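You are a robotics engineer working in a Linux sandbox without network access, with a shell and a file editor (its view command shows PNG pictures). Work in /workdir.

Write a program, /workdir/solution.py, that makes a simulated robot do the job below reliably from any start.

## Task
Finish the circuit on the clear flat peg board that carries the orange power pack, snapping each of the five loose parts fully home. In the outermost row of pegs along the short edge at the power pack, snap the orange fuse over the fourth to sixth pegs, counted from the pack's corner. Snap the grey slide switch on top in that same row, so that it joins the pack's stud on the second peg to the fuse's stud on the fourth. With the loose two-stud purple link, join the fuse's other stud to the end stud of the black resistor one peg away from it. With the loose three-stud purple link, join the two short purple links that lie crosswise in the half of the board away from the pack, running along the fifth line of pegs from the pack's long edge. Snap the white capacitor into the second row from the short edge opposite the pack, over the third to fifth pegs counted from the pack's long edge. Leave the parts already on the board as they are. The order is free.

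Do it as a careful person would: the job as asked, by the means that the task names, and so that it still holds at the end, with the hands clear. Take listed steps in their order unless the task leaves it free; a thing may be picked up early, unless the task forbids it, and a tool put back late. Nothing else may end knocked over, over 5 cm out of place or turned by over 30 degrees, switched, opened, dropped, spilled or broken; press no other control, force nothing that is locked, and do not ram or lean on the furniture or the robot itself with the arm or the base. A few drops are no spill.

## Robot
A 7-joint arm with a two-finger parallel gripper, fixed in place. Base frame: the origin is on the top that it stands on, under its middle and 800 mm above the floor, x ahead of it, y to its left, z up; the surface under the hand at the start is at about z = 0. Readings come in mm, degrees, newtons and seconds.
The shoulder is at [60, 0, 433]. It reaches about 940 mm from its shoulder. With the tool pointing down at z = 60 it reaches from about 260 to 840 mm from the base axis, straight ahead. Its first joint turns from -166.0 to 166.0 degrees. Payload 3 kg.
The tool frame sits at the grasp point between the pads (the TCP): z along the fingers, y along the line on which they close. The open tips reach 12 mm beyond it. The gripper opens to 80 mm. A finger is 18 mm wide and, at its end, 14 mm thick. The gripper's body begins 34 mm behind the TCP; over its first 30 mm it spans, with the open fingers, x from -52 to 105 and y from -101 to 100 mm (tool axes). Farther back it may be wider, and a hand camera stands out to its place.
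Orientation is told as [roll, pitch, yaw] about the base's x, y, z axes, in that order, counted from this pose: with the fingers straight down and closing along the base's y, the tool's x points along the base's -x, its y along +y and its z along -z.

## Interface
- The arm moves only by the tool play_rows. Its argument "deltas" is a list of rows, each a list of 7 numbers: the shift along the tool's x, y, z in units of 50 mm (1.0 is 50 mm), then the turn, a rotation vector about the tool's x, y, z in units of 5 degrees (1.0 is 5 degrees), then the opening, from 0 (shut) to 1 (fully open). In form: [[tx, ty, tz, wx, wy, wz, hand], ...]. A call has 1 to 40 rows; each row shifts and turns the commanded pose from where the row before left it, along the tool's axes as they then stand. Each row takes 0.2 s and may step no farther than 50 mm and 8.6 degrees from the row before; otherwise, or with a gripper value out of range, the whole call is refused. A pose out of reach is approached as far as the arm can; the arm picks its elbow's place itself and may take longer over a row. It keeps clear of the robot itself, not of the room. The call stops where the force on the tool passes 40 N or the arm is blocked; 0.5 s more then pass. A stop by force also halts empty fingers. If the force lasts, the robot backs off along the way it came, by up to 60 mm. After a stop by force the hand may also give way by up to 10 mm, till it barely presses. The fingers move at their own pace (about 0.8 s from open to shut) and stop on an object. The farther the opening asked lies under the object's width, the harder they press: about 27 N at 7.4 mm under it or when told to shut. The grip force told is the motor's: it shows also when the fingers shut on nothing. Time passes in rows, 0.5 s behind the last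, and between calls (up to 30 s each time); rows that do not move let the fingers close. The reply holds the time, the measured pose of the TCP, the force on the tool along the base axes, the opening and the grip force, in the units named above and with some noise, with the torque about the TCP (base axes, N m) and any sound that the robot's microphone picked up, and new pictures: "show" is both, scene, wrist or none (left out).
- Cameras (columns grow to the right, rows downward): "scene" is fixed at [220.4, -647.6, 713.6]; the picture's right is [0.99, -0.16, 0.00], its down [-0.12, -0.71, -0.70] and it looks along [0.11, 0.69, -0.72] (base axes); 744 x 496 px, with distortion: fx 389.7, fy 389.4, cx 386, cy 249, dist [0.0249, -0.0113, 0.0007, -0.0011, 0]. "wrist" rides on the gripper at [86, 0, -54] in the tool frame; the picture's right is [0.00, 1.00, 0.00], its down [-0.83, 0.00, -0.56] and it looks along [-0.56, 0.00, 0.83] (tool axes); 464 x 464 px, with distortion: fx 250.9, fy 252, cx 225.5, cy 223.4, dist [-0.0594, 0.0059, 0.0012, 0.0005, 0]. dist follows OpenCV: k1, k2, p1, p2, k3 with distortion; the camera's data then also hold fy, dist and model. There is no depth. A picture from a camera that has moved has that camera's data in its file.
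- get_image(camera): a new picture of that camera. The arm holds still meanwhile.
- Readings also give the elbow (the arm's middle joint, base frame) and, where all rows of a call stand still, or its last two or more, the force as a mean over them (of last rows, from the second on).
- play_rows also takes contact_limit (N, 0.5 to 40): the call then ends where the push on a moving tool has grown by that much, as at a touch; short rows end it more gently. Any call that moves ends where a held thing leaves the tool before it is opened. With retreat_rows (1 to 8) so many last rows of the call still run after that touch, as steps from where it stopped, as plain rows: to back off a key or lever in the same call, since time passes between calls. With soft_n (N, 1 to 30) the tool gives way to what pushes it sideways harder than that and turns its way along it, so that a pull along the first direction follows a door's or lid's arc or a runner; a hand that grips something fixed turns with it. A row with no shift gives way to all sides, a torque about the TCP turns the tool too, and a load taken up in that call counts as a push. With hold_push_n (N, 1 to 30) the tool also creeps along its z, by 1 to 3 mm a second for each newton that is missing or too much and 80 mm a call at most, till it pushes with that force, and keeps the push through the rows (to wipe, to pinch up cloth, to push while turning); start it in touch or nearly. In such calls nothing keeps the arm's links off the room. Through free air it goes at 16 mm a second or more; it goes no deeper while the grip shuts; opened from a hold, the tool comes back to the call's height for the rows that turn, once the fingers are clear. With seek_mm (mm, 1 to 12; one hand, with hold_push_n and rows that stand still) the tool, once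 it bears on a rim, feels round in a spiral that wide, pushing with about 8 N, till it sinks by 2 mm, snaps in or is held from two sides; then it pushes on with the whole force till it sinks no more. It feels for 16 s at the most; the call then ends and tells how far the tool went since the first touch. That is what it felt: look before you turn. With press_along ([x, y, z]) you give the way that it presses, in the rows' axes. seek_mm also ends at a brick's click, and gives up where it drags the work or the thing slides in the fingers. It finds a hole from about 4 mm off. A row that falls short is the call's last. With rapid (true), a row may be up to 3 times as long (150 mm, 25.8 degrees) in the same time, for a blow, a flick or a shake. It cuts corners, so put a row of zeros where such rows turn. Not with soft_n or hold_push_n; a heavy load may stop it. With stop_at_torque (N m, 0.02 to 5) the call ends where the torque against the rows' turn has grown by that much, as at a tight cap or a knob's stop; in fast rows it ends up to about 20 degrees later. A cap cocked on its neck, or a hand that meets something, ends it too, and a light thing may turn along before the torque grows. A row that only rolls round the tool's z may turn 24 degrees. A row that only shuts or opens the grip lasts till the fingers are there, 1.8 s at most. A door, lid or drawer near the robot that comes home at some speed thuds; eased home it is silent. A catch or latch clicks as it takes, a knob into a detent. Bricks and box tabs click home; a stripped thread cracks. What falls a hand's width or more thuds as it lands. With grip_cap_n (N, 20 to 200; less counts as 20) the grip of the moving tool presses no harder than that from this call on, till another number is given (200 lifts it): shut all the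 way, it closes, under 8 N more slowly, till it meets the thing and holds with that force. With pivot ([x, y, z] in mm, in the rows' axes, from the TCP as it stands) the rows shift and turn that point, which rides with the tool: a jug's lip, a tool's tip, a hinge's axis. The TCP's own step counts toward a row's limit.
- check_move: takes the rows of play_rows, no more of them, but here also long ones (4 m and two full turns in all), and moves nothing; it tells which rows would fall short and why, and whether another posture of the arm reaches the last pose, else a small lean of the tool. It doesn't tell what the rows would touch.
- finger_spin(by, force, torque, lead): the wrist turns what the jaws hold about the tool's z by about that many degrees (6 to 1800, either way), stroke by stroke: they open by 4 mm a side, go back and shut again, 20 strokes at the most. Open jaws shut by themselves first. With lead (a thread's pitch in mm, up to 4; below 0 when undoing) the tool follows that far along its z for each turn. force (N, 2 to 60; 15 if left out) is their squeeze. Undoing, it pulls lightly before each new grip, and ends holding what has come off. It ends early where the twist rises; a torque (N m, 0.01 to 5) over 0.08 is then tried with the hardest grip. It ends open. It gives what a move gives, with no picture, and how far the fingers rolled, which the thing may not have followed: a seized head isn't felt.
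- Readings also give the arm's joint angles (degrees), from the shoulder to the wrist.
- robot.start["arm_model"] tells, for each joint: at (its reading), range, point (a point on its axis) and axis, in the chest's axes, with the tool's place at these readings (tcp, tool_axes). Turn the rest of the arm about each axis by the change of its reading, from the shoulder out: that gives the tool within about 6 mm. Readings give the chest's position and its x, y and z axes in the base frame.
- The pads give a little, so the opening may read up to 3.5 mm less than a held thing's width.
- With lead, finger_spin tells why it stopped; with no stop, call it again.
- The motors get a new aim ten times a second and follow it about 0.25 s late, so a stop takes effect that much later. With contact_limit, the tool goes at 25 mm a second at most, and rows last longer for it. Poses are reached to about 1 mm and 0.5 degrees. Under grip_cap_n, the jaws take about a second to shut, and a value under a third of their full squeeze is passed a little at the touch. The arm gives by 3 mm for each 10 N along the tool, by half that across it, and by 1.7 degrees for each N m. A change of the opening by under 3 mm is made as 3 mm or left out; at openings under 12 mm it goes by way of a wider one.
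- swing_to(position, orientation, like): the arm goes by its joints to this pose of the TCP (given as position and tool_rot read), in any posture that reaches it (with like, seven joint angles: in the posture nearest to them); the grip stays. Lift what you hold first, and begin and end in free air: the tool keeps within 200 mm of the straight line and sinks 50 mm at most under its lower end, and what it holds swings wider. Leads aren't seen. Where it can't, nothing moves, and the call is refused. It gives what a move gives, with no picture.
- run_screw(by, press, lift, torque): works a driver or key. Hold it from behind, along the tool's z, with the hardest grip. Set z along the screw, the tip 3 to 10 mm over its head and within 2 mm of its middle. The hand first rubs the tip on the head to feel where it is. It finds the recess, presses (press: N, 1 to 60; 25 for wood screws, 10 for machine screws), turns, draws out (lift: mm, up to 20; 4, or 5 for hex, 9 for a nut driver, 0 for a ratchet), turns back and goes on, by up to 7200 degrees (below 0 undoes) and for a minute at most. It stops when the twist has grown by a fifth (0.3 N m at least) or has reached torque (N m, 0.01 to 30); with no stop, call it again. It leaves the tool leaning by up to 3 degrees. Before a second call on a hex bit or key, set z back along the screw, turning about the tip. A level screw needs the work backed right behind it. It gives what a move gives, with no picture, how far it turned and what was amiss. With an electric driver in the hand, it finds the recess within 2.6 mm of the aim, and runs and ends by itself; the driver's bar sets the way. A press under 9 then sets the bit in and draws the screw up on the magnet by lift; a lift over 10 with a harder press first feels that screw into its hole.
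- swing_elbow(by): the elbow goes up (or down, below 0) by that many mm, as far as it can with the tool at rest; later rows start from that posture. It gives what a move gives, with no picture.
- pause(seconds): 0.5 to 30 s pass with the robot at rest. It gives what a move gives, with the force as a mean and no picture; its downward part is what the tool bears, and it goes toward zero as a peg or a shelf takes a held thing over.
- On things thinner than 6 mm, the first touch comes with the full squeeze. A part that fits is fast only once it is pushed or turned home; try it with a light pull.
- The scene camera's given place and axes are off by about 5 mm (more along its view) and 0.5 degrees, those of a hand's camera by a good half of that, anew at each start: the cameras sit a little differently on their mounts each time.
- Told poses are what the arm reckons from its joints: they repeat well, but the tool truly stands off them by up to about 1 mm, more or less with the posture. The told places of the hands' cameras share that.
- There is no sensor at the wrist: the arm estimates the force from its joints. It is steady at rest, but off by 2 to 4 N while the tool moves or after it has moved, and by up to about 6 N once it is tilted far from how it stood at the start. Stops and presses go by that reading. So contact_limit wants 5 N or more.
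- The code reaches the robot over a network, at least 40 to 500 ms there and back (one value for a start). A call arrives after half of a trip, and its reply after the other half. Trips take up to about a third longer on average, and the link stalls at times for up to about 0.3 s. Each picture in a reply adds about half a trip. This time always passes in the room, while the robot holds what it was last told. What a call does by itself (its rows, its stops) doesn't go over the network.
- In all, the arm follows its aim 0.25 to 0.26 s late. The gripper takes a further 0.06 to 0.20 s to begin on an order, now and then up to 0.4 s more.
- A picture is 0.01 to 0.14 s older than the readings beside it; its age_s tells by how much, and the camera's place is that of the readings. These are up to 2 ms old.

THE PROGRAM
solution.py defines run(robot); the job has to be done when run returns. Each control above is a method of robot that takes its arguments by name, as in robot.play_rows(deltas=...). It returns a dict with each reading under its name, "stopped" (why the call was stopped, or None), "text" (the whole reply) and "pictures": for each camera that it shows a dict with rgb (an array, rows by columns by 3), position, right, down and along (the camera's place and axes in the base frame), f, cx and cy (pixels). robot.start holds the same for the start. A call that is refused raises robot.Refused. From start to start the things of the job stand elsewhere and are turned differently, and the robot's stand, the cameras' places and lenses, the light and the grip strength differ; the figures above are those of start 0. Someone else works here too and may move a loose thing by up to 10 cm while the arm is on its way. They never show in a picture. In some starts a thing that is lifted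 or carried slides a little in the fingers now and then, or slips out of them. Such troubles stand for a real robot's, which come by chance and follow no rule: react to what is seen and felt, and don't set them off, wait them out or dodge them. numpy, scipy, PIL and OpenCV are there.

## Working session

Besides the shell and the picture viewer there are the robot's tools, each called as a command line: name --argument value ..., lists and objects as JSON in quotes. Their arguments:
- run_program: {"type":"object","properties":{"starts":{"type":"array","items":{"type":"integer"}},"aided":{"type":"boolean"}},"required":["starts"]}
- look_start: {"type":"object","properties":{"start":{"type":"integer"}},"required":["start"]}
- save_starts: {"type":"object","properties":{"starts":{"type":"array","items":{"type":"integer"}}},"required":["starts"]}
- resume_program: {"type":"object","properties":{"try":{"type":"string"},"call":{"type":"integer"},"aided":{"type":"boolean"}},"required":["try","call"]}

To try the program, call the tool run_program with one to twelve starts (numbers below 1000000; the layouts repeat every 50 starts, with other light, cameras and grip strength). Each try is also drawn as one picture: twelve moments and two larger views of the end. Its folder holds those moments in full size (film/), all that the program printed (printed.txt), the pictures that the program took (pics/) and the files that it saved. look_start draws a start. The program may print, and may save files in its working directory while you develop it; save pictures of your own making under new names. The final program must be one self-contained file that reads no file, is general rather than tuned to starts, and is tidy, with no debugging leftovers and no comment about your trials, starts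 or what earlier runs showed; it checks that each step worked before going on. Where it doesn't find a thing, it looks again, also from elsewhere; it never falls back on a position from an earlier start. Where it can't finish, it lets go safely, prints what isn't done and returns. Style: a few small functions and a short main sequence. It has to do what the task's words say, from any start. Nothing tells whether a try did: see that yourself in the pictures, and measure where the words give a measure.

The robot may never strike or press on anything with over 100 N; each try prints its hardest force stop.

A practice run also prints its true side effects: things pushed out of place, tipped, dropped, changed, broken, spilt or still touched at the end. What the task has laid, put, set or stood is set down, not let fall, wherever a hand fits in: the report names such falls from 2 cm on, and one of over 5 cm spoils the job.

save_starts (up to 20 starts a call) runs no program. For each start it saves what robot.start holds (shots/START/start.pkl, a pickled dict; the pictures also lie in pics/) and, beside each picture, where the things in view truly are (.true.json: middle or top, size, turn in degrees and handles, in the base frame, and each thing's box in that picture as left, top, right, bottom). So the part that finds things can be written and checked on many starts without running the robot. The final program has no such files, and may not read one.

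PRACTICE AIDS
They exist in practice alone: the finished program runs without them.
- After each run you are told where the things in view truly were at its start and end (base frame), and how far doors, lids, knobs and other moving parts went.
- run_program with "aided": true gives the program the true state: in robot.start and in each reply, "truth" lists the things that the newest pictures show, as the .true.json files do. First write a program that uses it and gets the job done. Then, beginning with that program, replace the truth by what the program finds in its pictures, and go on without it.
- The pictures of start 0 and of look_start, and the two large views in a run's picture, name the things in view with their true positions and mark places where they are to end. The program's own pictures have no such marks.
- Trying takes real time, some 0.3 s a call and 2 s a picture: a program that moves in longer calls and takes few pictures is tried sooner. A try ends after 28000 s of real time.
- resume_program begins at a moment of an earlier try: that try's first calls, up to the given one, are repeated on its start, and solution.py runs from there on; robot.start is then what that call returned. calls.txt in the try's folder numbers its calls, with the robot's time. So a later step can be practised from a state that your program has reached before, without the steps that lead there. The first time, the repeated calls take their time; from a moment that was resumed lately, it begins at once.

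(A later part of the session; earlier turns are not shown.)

View /workdir/tmp/sc0.png

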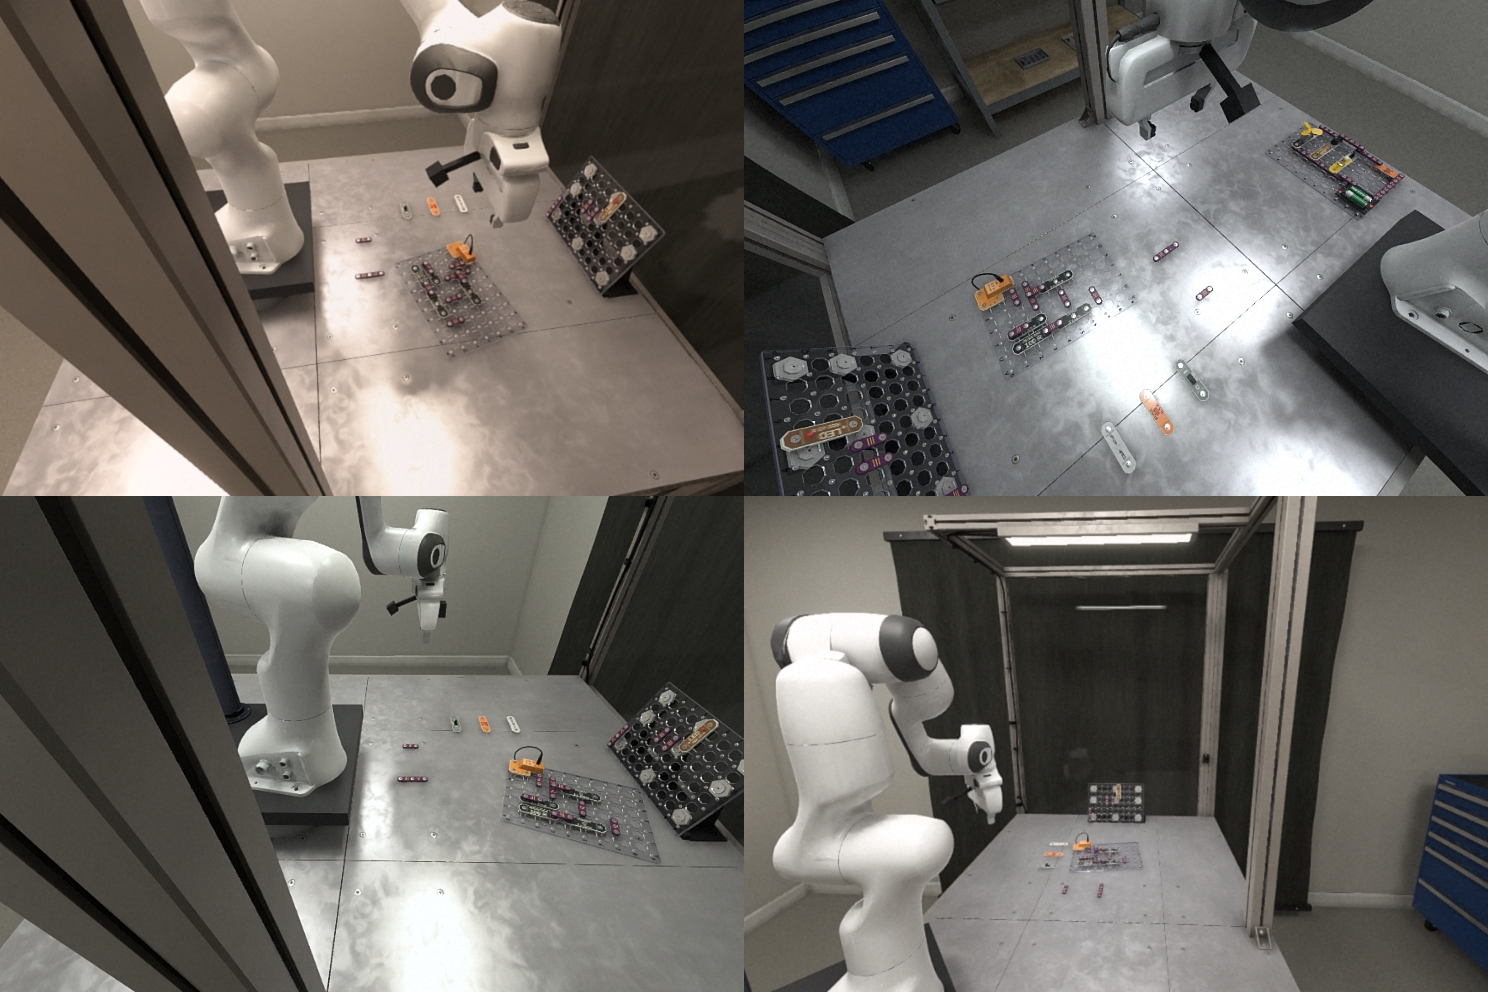

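View /workdir/tmp/sc1.png

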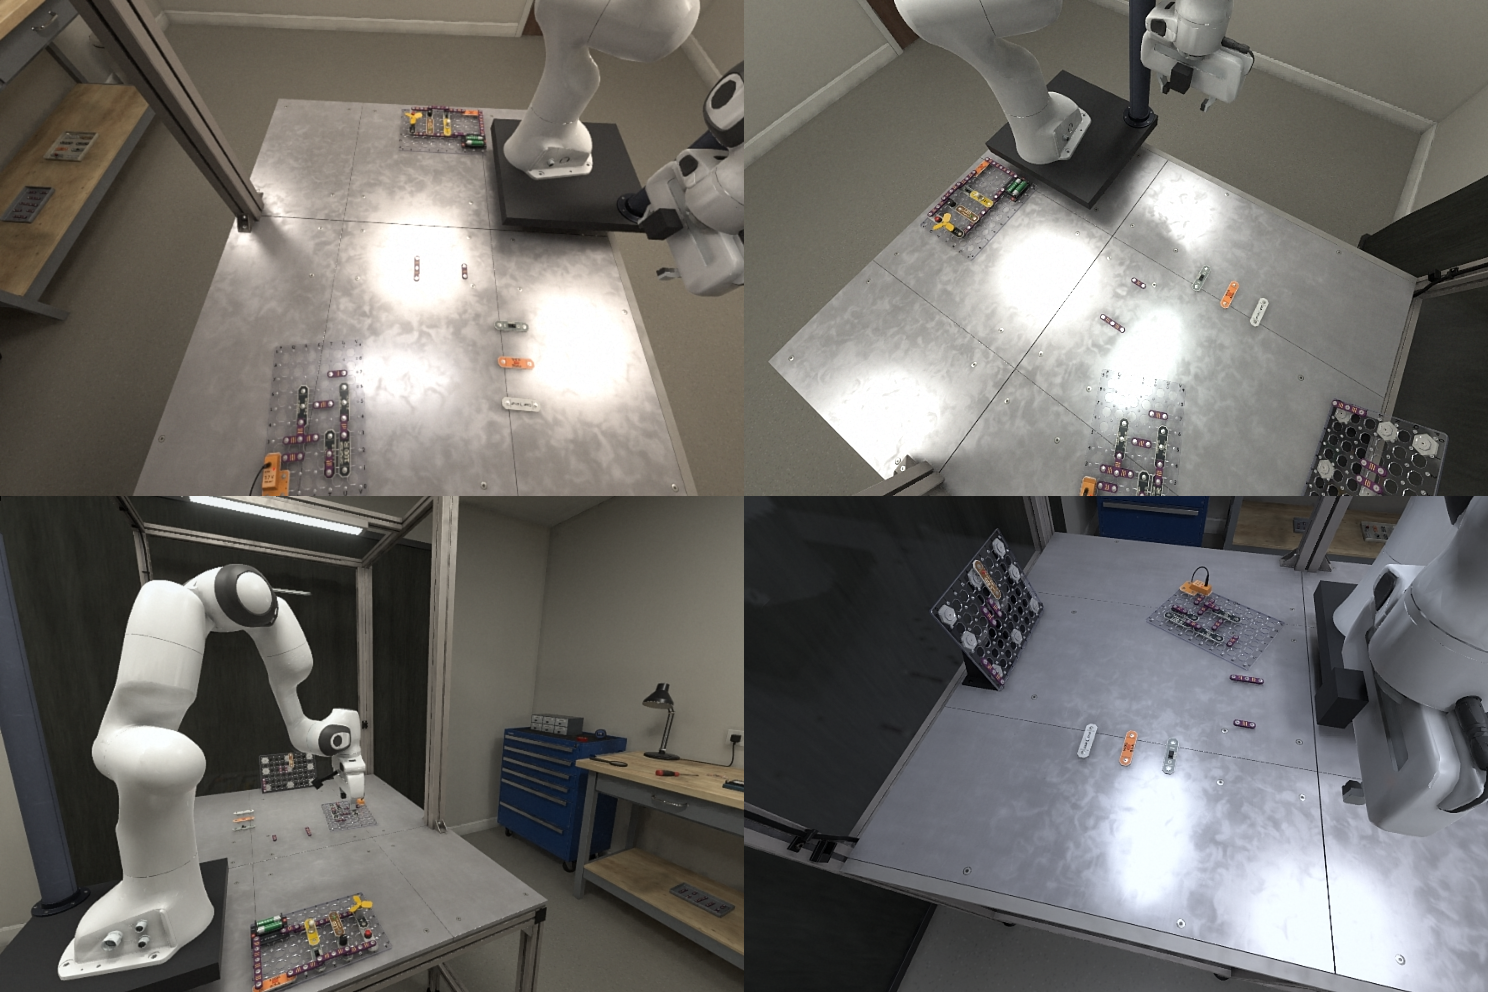

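View /workdir/tmp/sc3.png

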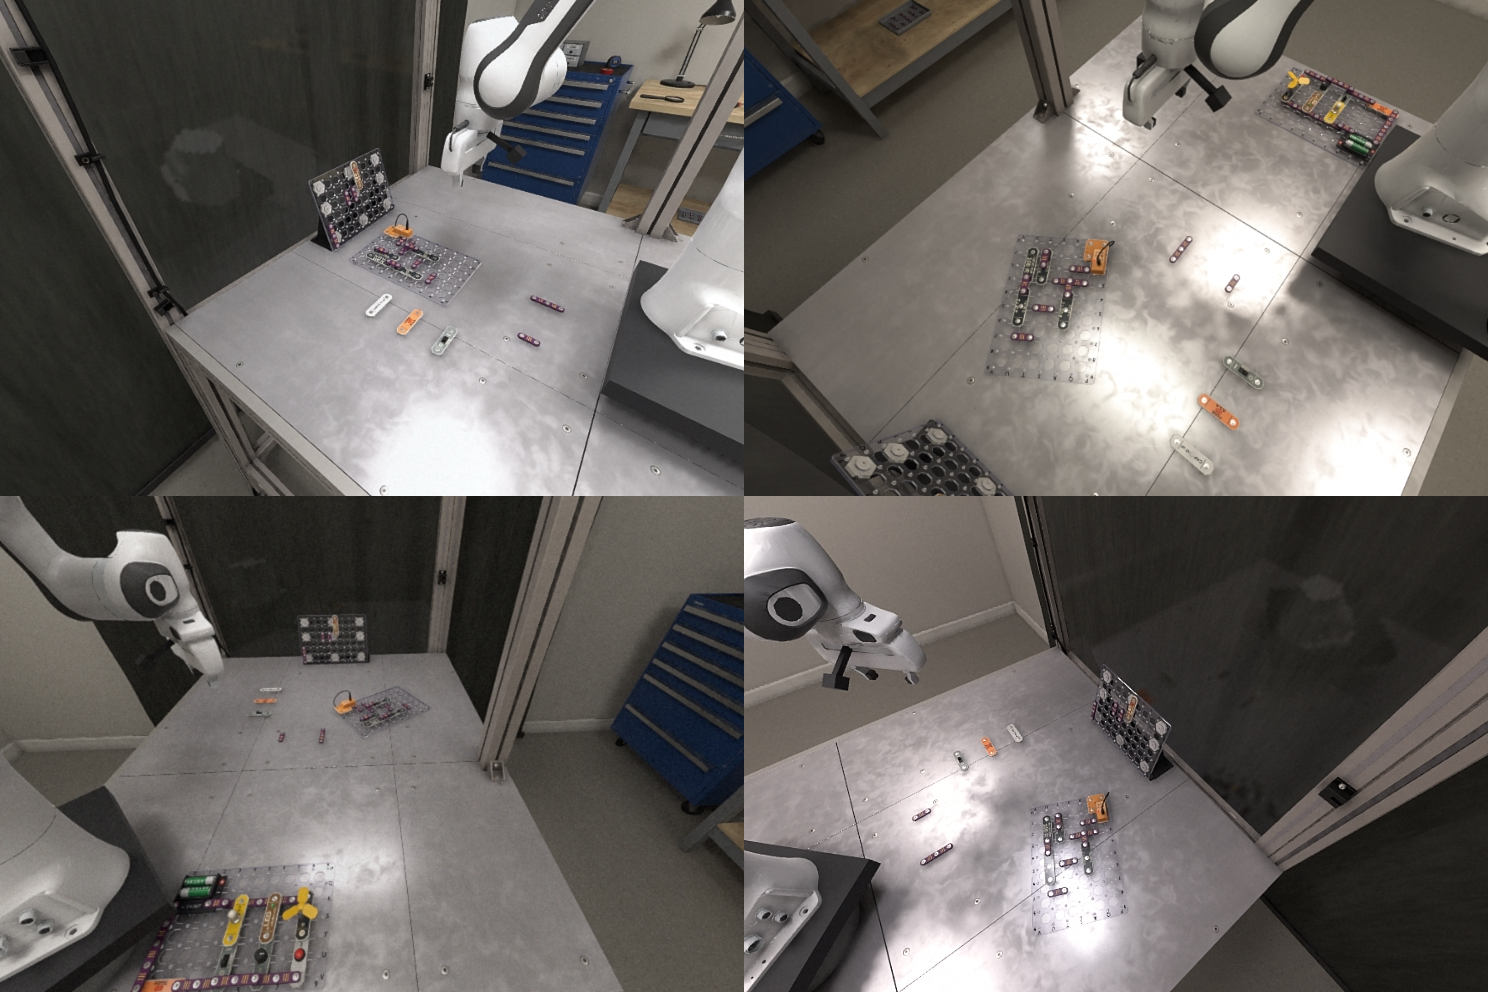

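```bash
cd /workdir; cat > tmp/lay.py <<'E'
import json,pickle,numpy as np,sys,glob,os
T={'fuse':(28,-126),'sw':(-28,-126),'l2':(56,-112),'l3':(28,42),'cap':(0,98)}
allp={}
for s in sorted(int(os.path.basename(p)) for p in glob.glob('shots/*')):
    d=pickle.load(open(f'shots/{s}/start.pkl','rb'))
    seen={}
    for c in ['scene','wrist']:
        t=json.load(open(f'shots/{s}/pics/000_{c}.true.json'))
        for x in t['things']:
            if 'centre' in x: seen[(x['name'],tuple(x['centre']))]=x
    b=[x for x in seen.values() if x['name']=='circuit board']
    if not b: print(s,'no board'); continue
    b=b[0]
    a=np.radians(b['yaw']);R=np.array([[np.cos(a),-np.sin(a)],[np.sin(a),np.cos(a)]]);c=np.array(b['centre'][:2])
    sh=np.array(d['arm_model']['point'][0])
    print(s,'sh',sh,d['chest position'],np.round(d['chest axes'][0],2),'board',c,b['yaw'],{k:int(np.linalg.norm(c+R@np.array(v)-sh[:2])) for k,v in T.items()})
    for x in seen.values():
        p=R.T@(np.array(x['centre'][:2])-c)
        if abs(p[0])<110 and abs(p[1])<150:
            allp.setdefault((x['name'],int(round(p[0]/7)*7),int(round(p[1]/7)*7),x['centre'][2]),[]).append((s,tuple(x.get('size') or ()),round(x.get('yaw',0)-b['yaw'])%360))
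for k,v in sorted(allp.items()): print(k,len(v),set(x[1:] for x in v))
E
python3 tmp/lay.py
```

```text
0 sh [60.  0.  0.] [-0.0, 0.0, 432.9] [1. 0. 0.] board [ 457. -135.] -166.0 {'fuse': 339, 'sw': 393, 'l2': 318, 'l3': 421, 'cap': 479}
1 sh [60.  0.  0.] [0.0, 0.0, 433.1] [1. 0. 0.] board [458. 516.] 175.0 {'fuse': 748, 'sw': 774, 'l2': 723, 'l3': 601, 'cap': 571}
2 sh [60.  0.  0.] [-0.0, 0.0, 433.0] [ 1. -0.  0.] board [608. -16.] -109.0 {'fuse': 419, 'sw': 440, 'l2': 425, 'l3': 581, 'cap': 642}
3 sh [60.  0.  0.] [-0.1, 0.1, 433.1] [1. 0. 0.] board [759. 273.] -128.0 {'fuse': 668, 'sw': 720, 'l2': 648, 'l3': 749, 'cap': 804}
4 sh [60.  0.  0.] [0.0, -0.0, 433.1] [1. 0. 0.] board [544. 656.] -171.0 {'fuse': 890, 'sw': 926, 'l2': 862, 'l3': 765, 'cap': 749}
5 sh [60.  0.  0.] [-0.3, -0.0, 433.1] [1. 0. 0.] board [537. 601.] 113.0 {'fuse': 892, 'sw': 868, 'l2': 892, 'l3': 745, 'cap': 682}
6 sh [60.  0.  0.] [-0.2, -0.0, 433.1] [1. 0. 0.] board [585. 567.] 174.0 {'fuse': 862, 'sw': 891, 'l2': 836, 'l3': 722, 'cap': 696}
7 sh [60.  0.  0.] [0.2, 0.1, 433.0] [1. 0. 0.] board [352. -77.] 65.0 {'fuse': 430, 'sw': 423, 'l2': 423, 'l3': 267, 'cap': 206}
8 sh [60.  0.  0.] [-0.1, -0.1, 432.9] [1. 0. 0.] board [592. 557.] -171.0 {'fuse': 832, 'sw': 872, 'l2': 803, 'l3': 722, 'cap': 715}
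9 sh [60.  0.  0.] [0.0, -0.1, 432.9] [ 1. -0.  0.] board [ 474. -287.] -51.0 {'fuse': 511, 'sw': 455, 'l2': 540, 'l3': 543, 'cap': 539}
10 sh [60.  0.  0.] [-0.0, -0.0, 433.0] [1. 0. 0.] board [ 235. -529.] 148.0 {'fuse': 461, 'sw': 511, 'l2': 445, 'l3': 564, 'cap': 624}
11 sh [60.  0.  0.] [0.0, 0.2, 433.1] [1. 0. 0.] board [562. 598.] -90.0 {'fuse': 682, 'sw': 730, 'l2': 667, 'l3': 787, 'cap': 847}
12 sh [60.  0.  0.] [0.0, -0.0, 432.9] [1. 0. 0.] board [583.  41.] 91.0 {'fuse': 652, 'sw': 649, 'l2': 641, 'l3': 485, 'cap': 426}
13 sh [60.  0.  0.] [0.0, -0.0, 433.1] [1. 0. 0.] board [479. 560.] 33.0 {'fuse': 694, 'sw': 638, 'l2': 724, 'l3': 740, 'cap': 738}
14 sh [60.  0.  0.] [0.1, -0.2, 433.0] [1. 0. 0.] board [847.  85.] -103.0 {'fuse': 663, 'sw': 685, 'l2': 667, 'l3': 823, 'cap': 884}
15 sh [60.  0.  0.] [-0.0, 0.1, 432.9] [1. 0. 0.] board [ 229. -502.] 110.0 {'fuse': 514, 'sw': 568, 'l2': 483, 'l3': 504, 'cap': 541}
16 sh [60.  0.  0.] [-0.2, 0.2, 433.0] [ 1. -0.  0.] board [619. 203.] -164.0 {'fuse': 589, 'sw': 643, 'l2': 558, 'l3': 565, 'cap': 596}
17 sh [60.  0.  0.] [0.0, -0.0, 433.1] [ 1. -0.  0.] board [502. -55.] -99.0 {'fuse': 319, 'sw': 322, 'l2': 335, 'l3': 487, 'cap': 543}
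18 sh [60.  0.  0.] [-0.0, 0.0, 432.9] [1. 0. 0.] board [798. 142.] -142.0 {'fuse': 676, 'sw': 729, 'l2': 654, 'l3': 747, 'cap': 800}
19 sh [60.  0.  0.] [-0.1, 0.1, 433.1] [ 1. -0.  0.] board [522. -88.] -8.0 {'fuse': 519, 'sw': 466, 'l2': 542, 'l3': 498, 'cap': 475}
('circuit board', 0, 0, 4.0) 20 {((195.0, 279.0, 7.0), 0)}
('jack plug', -84, -77, 35.0) 6 {((8.0, 8.0, 38.0), 0)}
('jack plug', -77, -77, 35.0) 4 {((8.0, 8.0, 38.0), 0)}
('lead', -98, -112, 43.0) 3 {((), 103), ((), 99), ((), 212)}
('lead', -98, -105, 43.0) 4 {((), 327), ((), 109), ((), 166), ((), 269)}
('lower medium link', -28, -42, 10.0) 8 {((70.0, 13.0, 10.0), 0)}
('power pack', -70, -98, 16.0) 7 {((47.0, 77.0, 23.0), 0)}
('resistor module', 56, -70, 10.0) 9 {((22.0, 78.0, 10.0), 0)}
('short link', -42, -70, 10.0) 9 {((42.0, 13.0, 10.0), 0)}
('short link', -28, -28, 17.0) 8 {((13.0, 42.0, 10.0), 0)}
('short link', 14, 14, 10.0) 9 {((42.0, 13.0, 10.0), 0)}
('short link', 28, -84, 17.0) 9 {((13.0, 42.0, 10.0), 0)}
('short link', 42, 70, 10.0) 9 {((42.0, 13.0, 10.0), 0)}
('short link', 56, -28, 17.0) 8 {((13.0, 42.0, 10.0), 0)}
('tapped resistor', -28, 14, 10.0) 9 {((22.0, 78.0, 10.0), 0)}
('tapped resistor', 28, -70, 10.0) 9 {((22.0, 78.0, 10.0), 0)}
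('tapped resistor', 56, 14, 10.0) 8 {((22.0, 78.0, 10.0), 0)}
```

```bash
cd /workdir; mkdir -p dev; cat > dev/base.py <<'E'
import numpy as np, cv2, pickle, json
from scipy.spatial.transform import Rotation as Rot
R0=np.diag([-1.,1,-1])
def rz(a):
    return Rot.from_euler('z',a,degrees=True).as_matrix()
class Arm:
    def __init__(s,robot):
        s.r=robot; s.last=robot.start; s.hand=1.0; s.n=0; s.truth={}
        s.note(robot.start)
    def note(s,o):
        s.last=o
        tr=o.get('truth')
        if tr is not None: s.rawtruth=tr
    @property
    def p(s): return np.array(s.last['position'],float)
    @property
    def R(s): return Rot.from_euler('xyz',s.last['tool_rot'],degrees=True).as_matrix()@R0
    def rows(s,p,R,step=40,ang=8,hand=None):
        if hand is not None: s.hand=hand
        p0,Ra=s.p,s.R
        w=Rot.from_matrix(Ra.T@R).as_rotvec(degrees=True)
        n=int(max(1,np.ceil(np.linalg.norm(p-p0)/step),np.ceil(np.linalg.norm(w)/ang)))
        out=[]
        for i in range(n):
            Ri=Ra@Rot.from_rotvec(w*i/n,degrees=True).as_matrix()
            out.append([*(Ri.T@(p-p0)/n/50),*(w/n/5),s.hand])
        return [[float(v) for v in r] for r in out]
    def go(s,p,R=None,step=40,hand=None,still=0,**kw):
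        R=s.R if R is None else R
        rows=s.rows(np.array(p,float),R,step,hand=hand)+[[0,0,0,0,0,0,s.hand]]*still
        while rows:
            o=s.r.play_rows(deltas=rows[:40],**kw); rows=rows[40:]; s.note(o)
            if o['stopped']: print('STOP',o['stopped']); break
        return o
    def grip(s,mm,n=4,**kw):
        s.hand=mm/80
        o=s.r.play_rows(deltas=[[0,0,0,0,0,0,s.hand]]*n,**kw); s.note(o); return o
    def look(s,cam='wrist',tag=None):
        o=s.r.get_image(camera=cam)
        if 'truth' in o: s.rawtruth=o['truth']
        pic=o['pictures'][cam]
        s.n+=1
        pickle.dump({'pic':pic,'read':{k:v for k,v in s.last.items() if k!='pictures'},'truth':o.get('truth')},open(f'v{s.n:03d}_{tag or cam}.pkl','wb'))
        return pic
def down(yaw): return rz(yaw)@R0
def brief(o): return {k:o.get(k) for k in('t','position','tool_rot','force','moment','gripper_width','grip_force','stopped')}
E
cat dev/base.py > solution.py; cat >> solution.py <<'E'
def run(robot):
    a=Arm(robot)
    print(robot.start['truth'])
    c=np.array([457,-135,0.]); Rb=rz(-166)
    def B(x,y,z): return c+Rb@np.array([x,y,z])
    for (x,y,z,yaw) in [(0,0,200,14),(-60,0,130,14),(-40,-100,90,14),(-30,90,70,14),(0,-126,80,14),(28,42,70,104),(40,-112,70,104),(0,0,150,104)]:
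        o=a.go(B(x,y,z),down(yaw)); print(brief(o)); a.look()
    print(o['text'])
    for (x,y,z,yaw) in [(480,120,200,0),(400,120,50,90),(480,120,50,90),(560,120,50,90),(560,120,150,90),(270,70,50,0),(270,-50,50,0),(270,-50,150,0)]:
        o=a.go([x,y,z],down(yaw)); print(brief(o)); a.look()
    print(a.rawtruth)
E
```

```text
(no output)
```

run_program --starts '[0]' --aided true

```text
start 0: the program ran to its end; ended at 40 s after 32 calls; force stops 0; side effects: none; picture: runs/003_start0/film.png
truly, at the start (base frame, mm): circuit board middle [457.0, -135.0, 4.0], turned -166.0 degrees; short link middle [478.0, -101.0, 17.0], turned -166.0 degrees; short link middle [447.0, -152.0, 10.0], turned -166.0 degrees; tapped resistor middle [488.0, -142.0, 10.0], turned -166.0 degrees; short link middle [396.0, -121.0, 17.0], turned -166.0 degrees; short link middle [433.0, -213.0, 10.0], turned -166.0 degrees; tapped resistor middle [406.0, -162.0, 10.0], turned -166.0 degrees; jack plug middle [517.0, -41.0, 35.0], turned -166.0 degrees; lower medium link middle [474.0, -88.0, 10.0], turned -166.0 degrees; short link middle [410.0, -60.0, 17.0], turned -166.0 degrees; lead middle [524.0, -7.0, 43.0]; tapped resistor middle [413.0, -74.0, 10.0], turned -166.0 degrees; short link middle [481.0, -57.0, 10.0], turned -166.0 degrees; resistor module middle [386.0, -80.0, 10.0], turned -166.0 degrees; power pack middle [501.0, -23.0, 16.0], turned -166.0 degrees; upper medium link middle [270.0, -50.0, 5.0], turned -90.0 degrees
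truly, at the end (base frame, mm): circuit board middle [457.0, -135.0, 4.0], turned -166.0 degrees; upper medium link middle [270.0, -50.0, 5.0], turned -90.0 degrees; resistor module middle [386.0, -80.0, 10.0], turned -166.0 degrees; short link middle [270.0, 70.0, 5.0], turned -90.0 degrees; short link middle [410.0, -60.0, 17.0], turned -166.0 degrees; short link middle [396.0, -121.0, 17.0], turned -166.0 degrees; tapped resistor middle [413.0, -74.0, 10.0], turned -166.0 degrees; tapped resistor middle [406.0, -162.0, 10.0], turned -166.0 degrees; short link middle [447.0, -152.0, 10.0], turned -166.0 degrees; lower medium link middle [474.0, -88.0, 10.0], turned -166.0 degrees; short link middle [478.0, -101.0, 17.0], turned -166.0 degrees; short link middle [481.0, -57.0, 10.0], turned -166.0 degrees; short link middle [433.0, -213.0, 10.0], turned -166.0 degrees; jack plug middle [517.0, -41.0, 35.0], turned -166.0 degrees; power pack middle [501.0, -23.0, 16.0], turned -166.0 degrees; tapped resistor middle [488.0, -142.0, 10.0], turned -166.0 degrees
truly, parts that move: main switch slides from 0 (shut) to 6 (open) mm: 0 at the start, 0 to 0 on the way, 0 at the end
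 0.04, 0.18], 'gripper_width': 79.9, 'grip_force': 0.0, 'stopped': None}
{'t': 39.7, 'position': [270.3, -49.2, 150.5], 'tool_rot': [-0.1, 0.1, 0.1], 'force': [-0.9, -0.2, -0.2], 'moment': [0.2, -0.05, 0.27], 'gripper_width': 79.9, 'grip_force': 0.0, 'stopped': None}
[{'name': 'circuit board', 'centre': [457.0, -135.0, 4.0], 'size': [195.0, 279.0, 7.0], 'yaw': -166.0, 'tilt': 0, 'foot_top_z': [0.0, 7.0]}, {'name': 'upper medium link', 'centre': [270.0, -50.0, 5.0], 'size': [13.0, 70.0, 10.0], 'yaw': -90.0, 'tilt': 0, 'foot_top_z': [0.0, 10.0]}, {'name': 'resistor module', 'centre': [386.0, -80.0, 10.0], 'size': [22.0, 78.0, 10.0], 'yaw': -166.0, 'tilt': 0, 'foot_top_z': [5.0, 15.0]}, {'name': 'short link', 'centre': [270.0, 70.0, 5.0], 'size': [13.0, 42.0, 10.0], 'yaw': -90.0, 'tilt': 0, 'foot_top_z': [0.0, 10.0]}, {'name': 'short link', 'centre': [410.0, -60.0, 17.0], 'size': [13.0, 42.0, 10.0], 'yaw': -166.0, 'tilt': 0, 'foot_top_z': [12.0, 22.0]}, {'name': 'short link', 'centre': [396.0, -121.0, 17.0], 'size': [13.0, 42.0, 10.0], 'yaw': -166.0, 'tilt': 0, 'foot_top_z': [12.0, 22.0]}, {'name': 'tapped resistor', 'centre': [413.0, -74.0, 10.0], 'size': [22.0, 78.0, 10.0], 'yaw': -166.0, 'tilt': 0, 'foot_top_z': [5.0, 15.0]}, {'name': 'tapped resistor', 'centre': [406.0, -162.0, 10.0], 'size': [22.0, 78.0, 10.0], 'yaw': -166.0, 'tilt': 0, 'foot_top_z': [5.0, 15.0]}, {'name': 'short link', 'centre': [447.0, -152.0, 10.0], 'size': [42.0, 13.0, 10.0], 'yaw': -166.0, 'tilt': 0, 'foot_top_z': [5.0, 15.0]}, {'name': 'lower medium link', 'centre': [474.0, -88.0, 10.0], 'size': [70.0, 13.0, 10.0], 'yaw': -166.0, 'tilt': 0, 'foot_top_z': [5.0, 15.0]}, {'name': 'short link', 'centre': [478.0, -101.0, 17.0], 'size': [13.0, 42.0, 10.0], 'yaw': -166.0, 'tilt': 0, 'foot_top_z': [12.0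, 22.0]}, {'name': 'short link', 'centre': [481.0, -57.0, 10.0], 'size': [42.0, 13.0, 10.0], 'yaw': -166.0, 'tilt': 0, 'foot_top_z': [5.0, 15.0]}, {'name': 'short link', 'centre': [433.0, -213.0, 10.0], 'size': [42.0, 13.0, 10.0], 'yaw': -166.0, 'tilt': 0, 'foot_top_z': [5.0, 15.0]}, {'name': 'jack plug', 'centre': [517.0, -41.0, 35.0], 'size': [8.0, 8.0, 38.0], 'yaw': -166.0, 'tilt': 0, 'foot_top_z': [16.0, 54.0]}, {'name': 'tapped resistor', 'centre': [488.0, -142.0, 10.0], 'size': [22.0, 78.0, 10.0], 'yaw': -166.0, 'tilt': 0, 'foot_top_z': [5.0, 15.0]}, {'name': 'power pack', 'centre': [501.0, -23.0, 16.0], 'size': [47.0, 77.0, 23.0], 'yaw': -166.0, 'tilt': 0, 'foot_top_z': [5.0, 28.0]}]
```

```bash
cd /workdir; ls runs/003_start0 runs/003_start0/*/ | head -100; head -c 300 runs/003_start0/printed.txt; grep -v '^\[' runs/003_start0/printed.txt | cut -c1-250; cat runs/003_start0/calls.txt | head -5 | cut -c1-300
```

```text
runs/003_start0:
calls.txt
film
film.png
pics
printed.txt
solution.py
v001_wrist.pkl
v002_wrist.pkl
v003_wrist.pkl
v004_wrist.pkl
v005_wrist.pkl
v006_wrist.pkl
v007_wrist.pkl
v008_wrist.pkl
v009_wrist.pkl
v010_wrist.pkl
v011_wrist.pkl
v012_wrist.pkl
v013_wrist.pkl
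v014_wrist.pkl
v015_wrist.pkl
v016_wrist.pkl

runs/003_start0/film/:
00_0s.png
01_5s.png
02_5s.png
03_13s.png
04_21s.png
05_21s.png
06_26s.png
07_26s.png
08_35s.png
09_40s.png
10_40s.png
11_40s.png

runs/003_start0/pics/:
000_scene.json
000_scene.png
000_wrist.json
000_wrist.png
002_wrist.json
002_wrist.png
004_wrist.json
004_wrist.png
006_wrist.json
006_wrist.png
009_wrist.json
009_wrist.png
011_wrist.json
011_wrist.png
014_wrist.json
014_wrist.png
016_wrist.json
016_wrist.png
018_wrist.json
018_wrist.png
021_wrist.json
021_wrist.png
023_wrist.json
023_wrist.png
026_wrist.json
026_wrist.png
028_wrist.json
028_wrist.png
030_wrist.json
030_wrist.png
033_wrist.json
033_wrist.png
035_wrist.json
035_wrist.png
038_wrist.json
038_wrist.png
[{'name': 'circuit board', 'centre': [457.0, -135.0, 4.0], 'size': [195.0, 279.0, 7.0], 'yaw': -166.0, 'tilt': 0, 'foot_top_z': [0.0, 7.0]}, {'name': 'short link', 'centre': [478.0, -101.0, 17.0], 'size': [13.0, 42.0, 10.0], 'yaw': -166.0, 'tilt': 0, 'foot_top_z': [12.0, 22.0]}, {'name': 'short link{'t': 1.2, 'position': [456.9, -134.9, 199.6], 'tool_rot': [0.0, 0.2, 14.3], 'force': [-0.7, -0.2, 1.1], 'moment': [0.26, 0.03, 0.14], 'gripper_width': 79.9, 'grip_force': 0.0, 'stopped': None}
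{'t': 3.0, 'position': [515.6, -120.5, 130.4], 'tool_rot': [-0.1, 0.1, 13.9], 'force': [-1.6, -0.9, 0.1], 'moment': [0.14, -0.05, 0.22], 'gripper_width': 79.9, 'grip_force': 0.0, 'stopped': None}
{'t': 4.8, 'position': [471.6, -28.4, 90.6], 'tool_rot': [0.2, -0.3, 13.8], 'force': [-0.5, -1.2, -0.2], 'moment': [0.27, 0.03, 0.04], 'gripper_width': 79.9, 'grip_force': 0.1, 'stopped': None}
{'t': 6.9, 'position': [508.1, -214.9, 69.7], 'tool_rot': [0.1, 0.0, 14.1], 'force': [0.1, 0.2, 0.3], 'moment': [0.24, 0.08, 0.12], 'gripper_width': 79.9, 'grip_force': 0.1, 'stopped': None}
{'t': 9.3, 'position': [427.1, -11.7, 80.3], 'tool_rot': [-0.3, -0.1, 14.0], 'force': [0.7, -1.9, -1.0], 'moment': [0.25, 0.22, 0.07], 'gripper_width': 79.9, 'grip_force': 0.0, 'stopped': None}
{'t': 12.8, 'position': [440.0, -183.4, 69.5], 'tool_rot': [0.0, -0.1, 104.3], 'force': [-0.8, 0.5, 0.9], 'moment': [0.16, 0.04, 0.0], 'gripper_width': 79.9, 'grip_force': 0.0, 'stopped': None}
{'t': 14.8, 'position': [392.3, -36.0, 69.8], 'tool_rot': [0.1, -0.1, 103.7], 'force': [-0.3, -1.6, -0.8], 'moment': [0.34, 0.05, 0.05], 'gripper_width': 79.9, 'grip_force': 0.1, 'stopped': None}
{'t': 16.8, 'position': [457.1, -134.7, 150.3], 'tool_rot': [0.1, -0.3, 103.8], 'force': [-1.3, -1.5, -0.1], 'moment': [0.39, -0.06, 0.14], 'gripper_width': 79.9, 'grip_force': 0.1, 'stopped': None}
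t: 16.8
position: [457.1, -134.7, 150.3]
tool_rot: [0.1, -0.3, 103.8]
force: [-1.3, -1.5, -0.1]
moment: [0.39, -0.06, 0.14]
gripper_width: 79.9
grip_force: 0.1
joint angles: [-48.7, 18.3, 24.1, 149.8, -28.4, 15.4, -101.9]
elbow: [198.1, -106.0, 709.1]
joints allow a turn about the tool's z of: [290.0, -130.0]
chest position: [-0.0, 0.0, 432.9]
chest axes: [[1.0, 0.0, 0.0], [0.0, 1.0, 0.0], [0.0, 0.0, 1.0]]
{'t': 20.6, 'position': [479.0, 120.9, 198.4], 'tool_rot': [-0.5, -0.1, -0.2], 'force': [1.2, -1.9, 0.0], 'moment': [0.41, 0.07, -0.04], 'gripper_width': 79.9, 'grip_force': 0.1, 'stopped': None}
{'t': 24.1, 'position': [399.7, 119.0, 49.4], 'tool_rot': [-0.2, 0.0, 90.5], 'force': [0.7, 0.0, 0.9], 'moment': [0.27, -0.02, 0.15], 'gripper_width': 79.9, 'grip_force': 0.0, 'stopped': None}
{'t': 25.9, 'position': [480.8, 120.3, 49.8], 'tool_rot': [0.3, -0.2, 90.0], 'force': [-1.2, -1.1, -0.9], 'moment': [0.21, 0.03, 0.14], 'gripper_width': 79.9, 'grip_force': 0.1, 'stopped': None}
{'t': 27.4, 'position': [559.4, 119.4, 50.2], 'tool_rot': [0.0, -0.1, 90.0], 'force': [-2.3, -2.2, 1.1], 'moment': [0.23, -0.29, 0.25], 'gripper_width': 79.9, 'grip_force': 0.1, 'stopped': None}
{'t': 29.2, 'position': [559.6, 120.5, 149.9], 'tool_rot': [-0.2, 0.1, 89.9], 'force': [0.4, 0.0, -0.6], 'moment': [0.07, 0.14, 0.21], 'gripper_width': 79.9, 'grip_force': 0.1, 'stopped': None}
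{'t': 34.6, 'position': [270.9, 70.1, 50.9], 'tool_rot': [-0.2, -0.2, 0.0], 'force': [0.6, -0.6, -1.0], 'moment': [0.28, 0.19, 0.15], 'gripper_width': 79.9, 'grip_force': 0.1, 'stopped': None}
{'t': 36.5, 'position': [269.4, -50.4, 49.7], 'tool_rot': [0.2, 0.1, 0.0], 'force': [-0.7, 0.1, -0.6], 'moment': [0.02, 0.04, 0.18], 'gripper_width': 79.9, 'grip_force': 0.0, 'stopped': None}
{'t': 39.7, 'position': [270.3, -49.2, 150.5], 'tool_rot': [-0.1, 0.1, 0.1], 'force': [-0.9, -0.2, -0.2], 'moment': [0.2, -0.05, 0.27], 'gripper_width': 79.9, 'grip_force': 0.0, 'stopped': None}
1 1.2 s play_rows
2 1.5 s get_image
3 3.0 s play_rows
4 3.3 s get_image
5 4.8 s play_rows
```

```bash
cd /workdir; cat > dev/sheet.py <<'E'
import sys,pickle,cv2,numpy as np
def load(f):
    if f.endswith('.pkl'): return pickle.load(open(f,'rb'))['pic']['rgb'][:,:,::-1]
    return cv2.imread(f)
def sheet(out,files,cols=2,scale=1.7):
    ims=[cv2.resize(load(f),None,fx=scale,fy=scale,interpolation=cv2.INTER_CUBIC) for f in files]
    while len(ims)%cols: ims.append(np.zeros_like(ims[0]))
    cv2.imwrite(out,np.vstack([np.hstack(ims[i:i+cols]) for i in range(0,len(ims),cols)]))
if __name__=='__main__':
    sheet(sys.argv[1],sys.argv[4:],int(sys.argv[2]),float(sys.argv[3]))
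E
R=runs/003_start0; python3 dev/sheet.py tmp/a.png 2 1.7 $R/v00{2,3,4,5}*.pkl;python3 dev/sheet.py tmp/b.png 2 1.7 $R/v0{10,11,12,15}*.pkl
```

```text
(no output)
```

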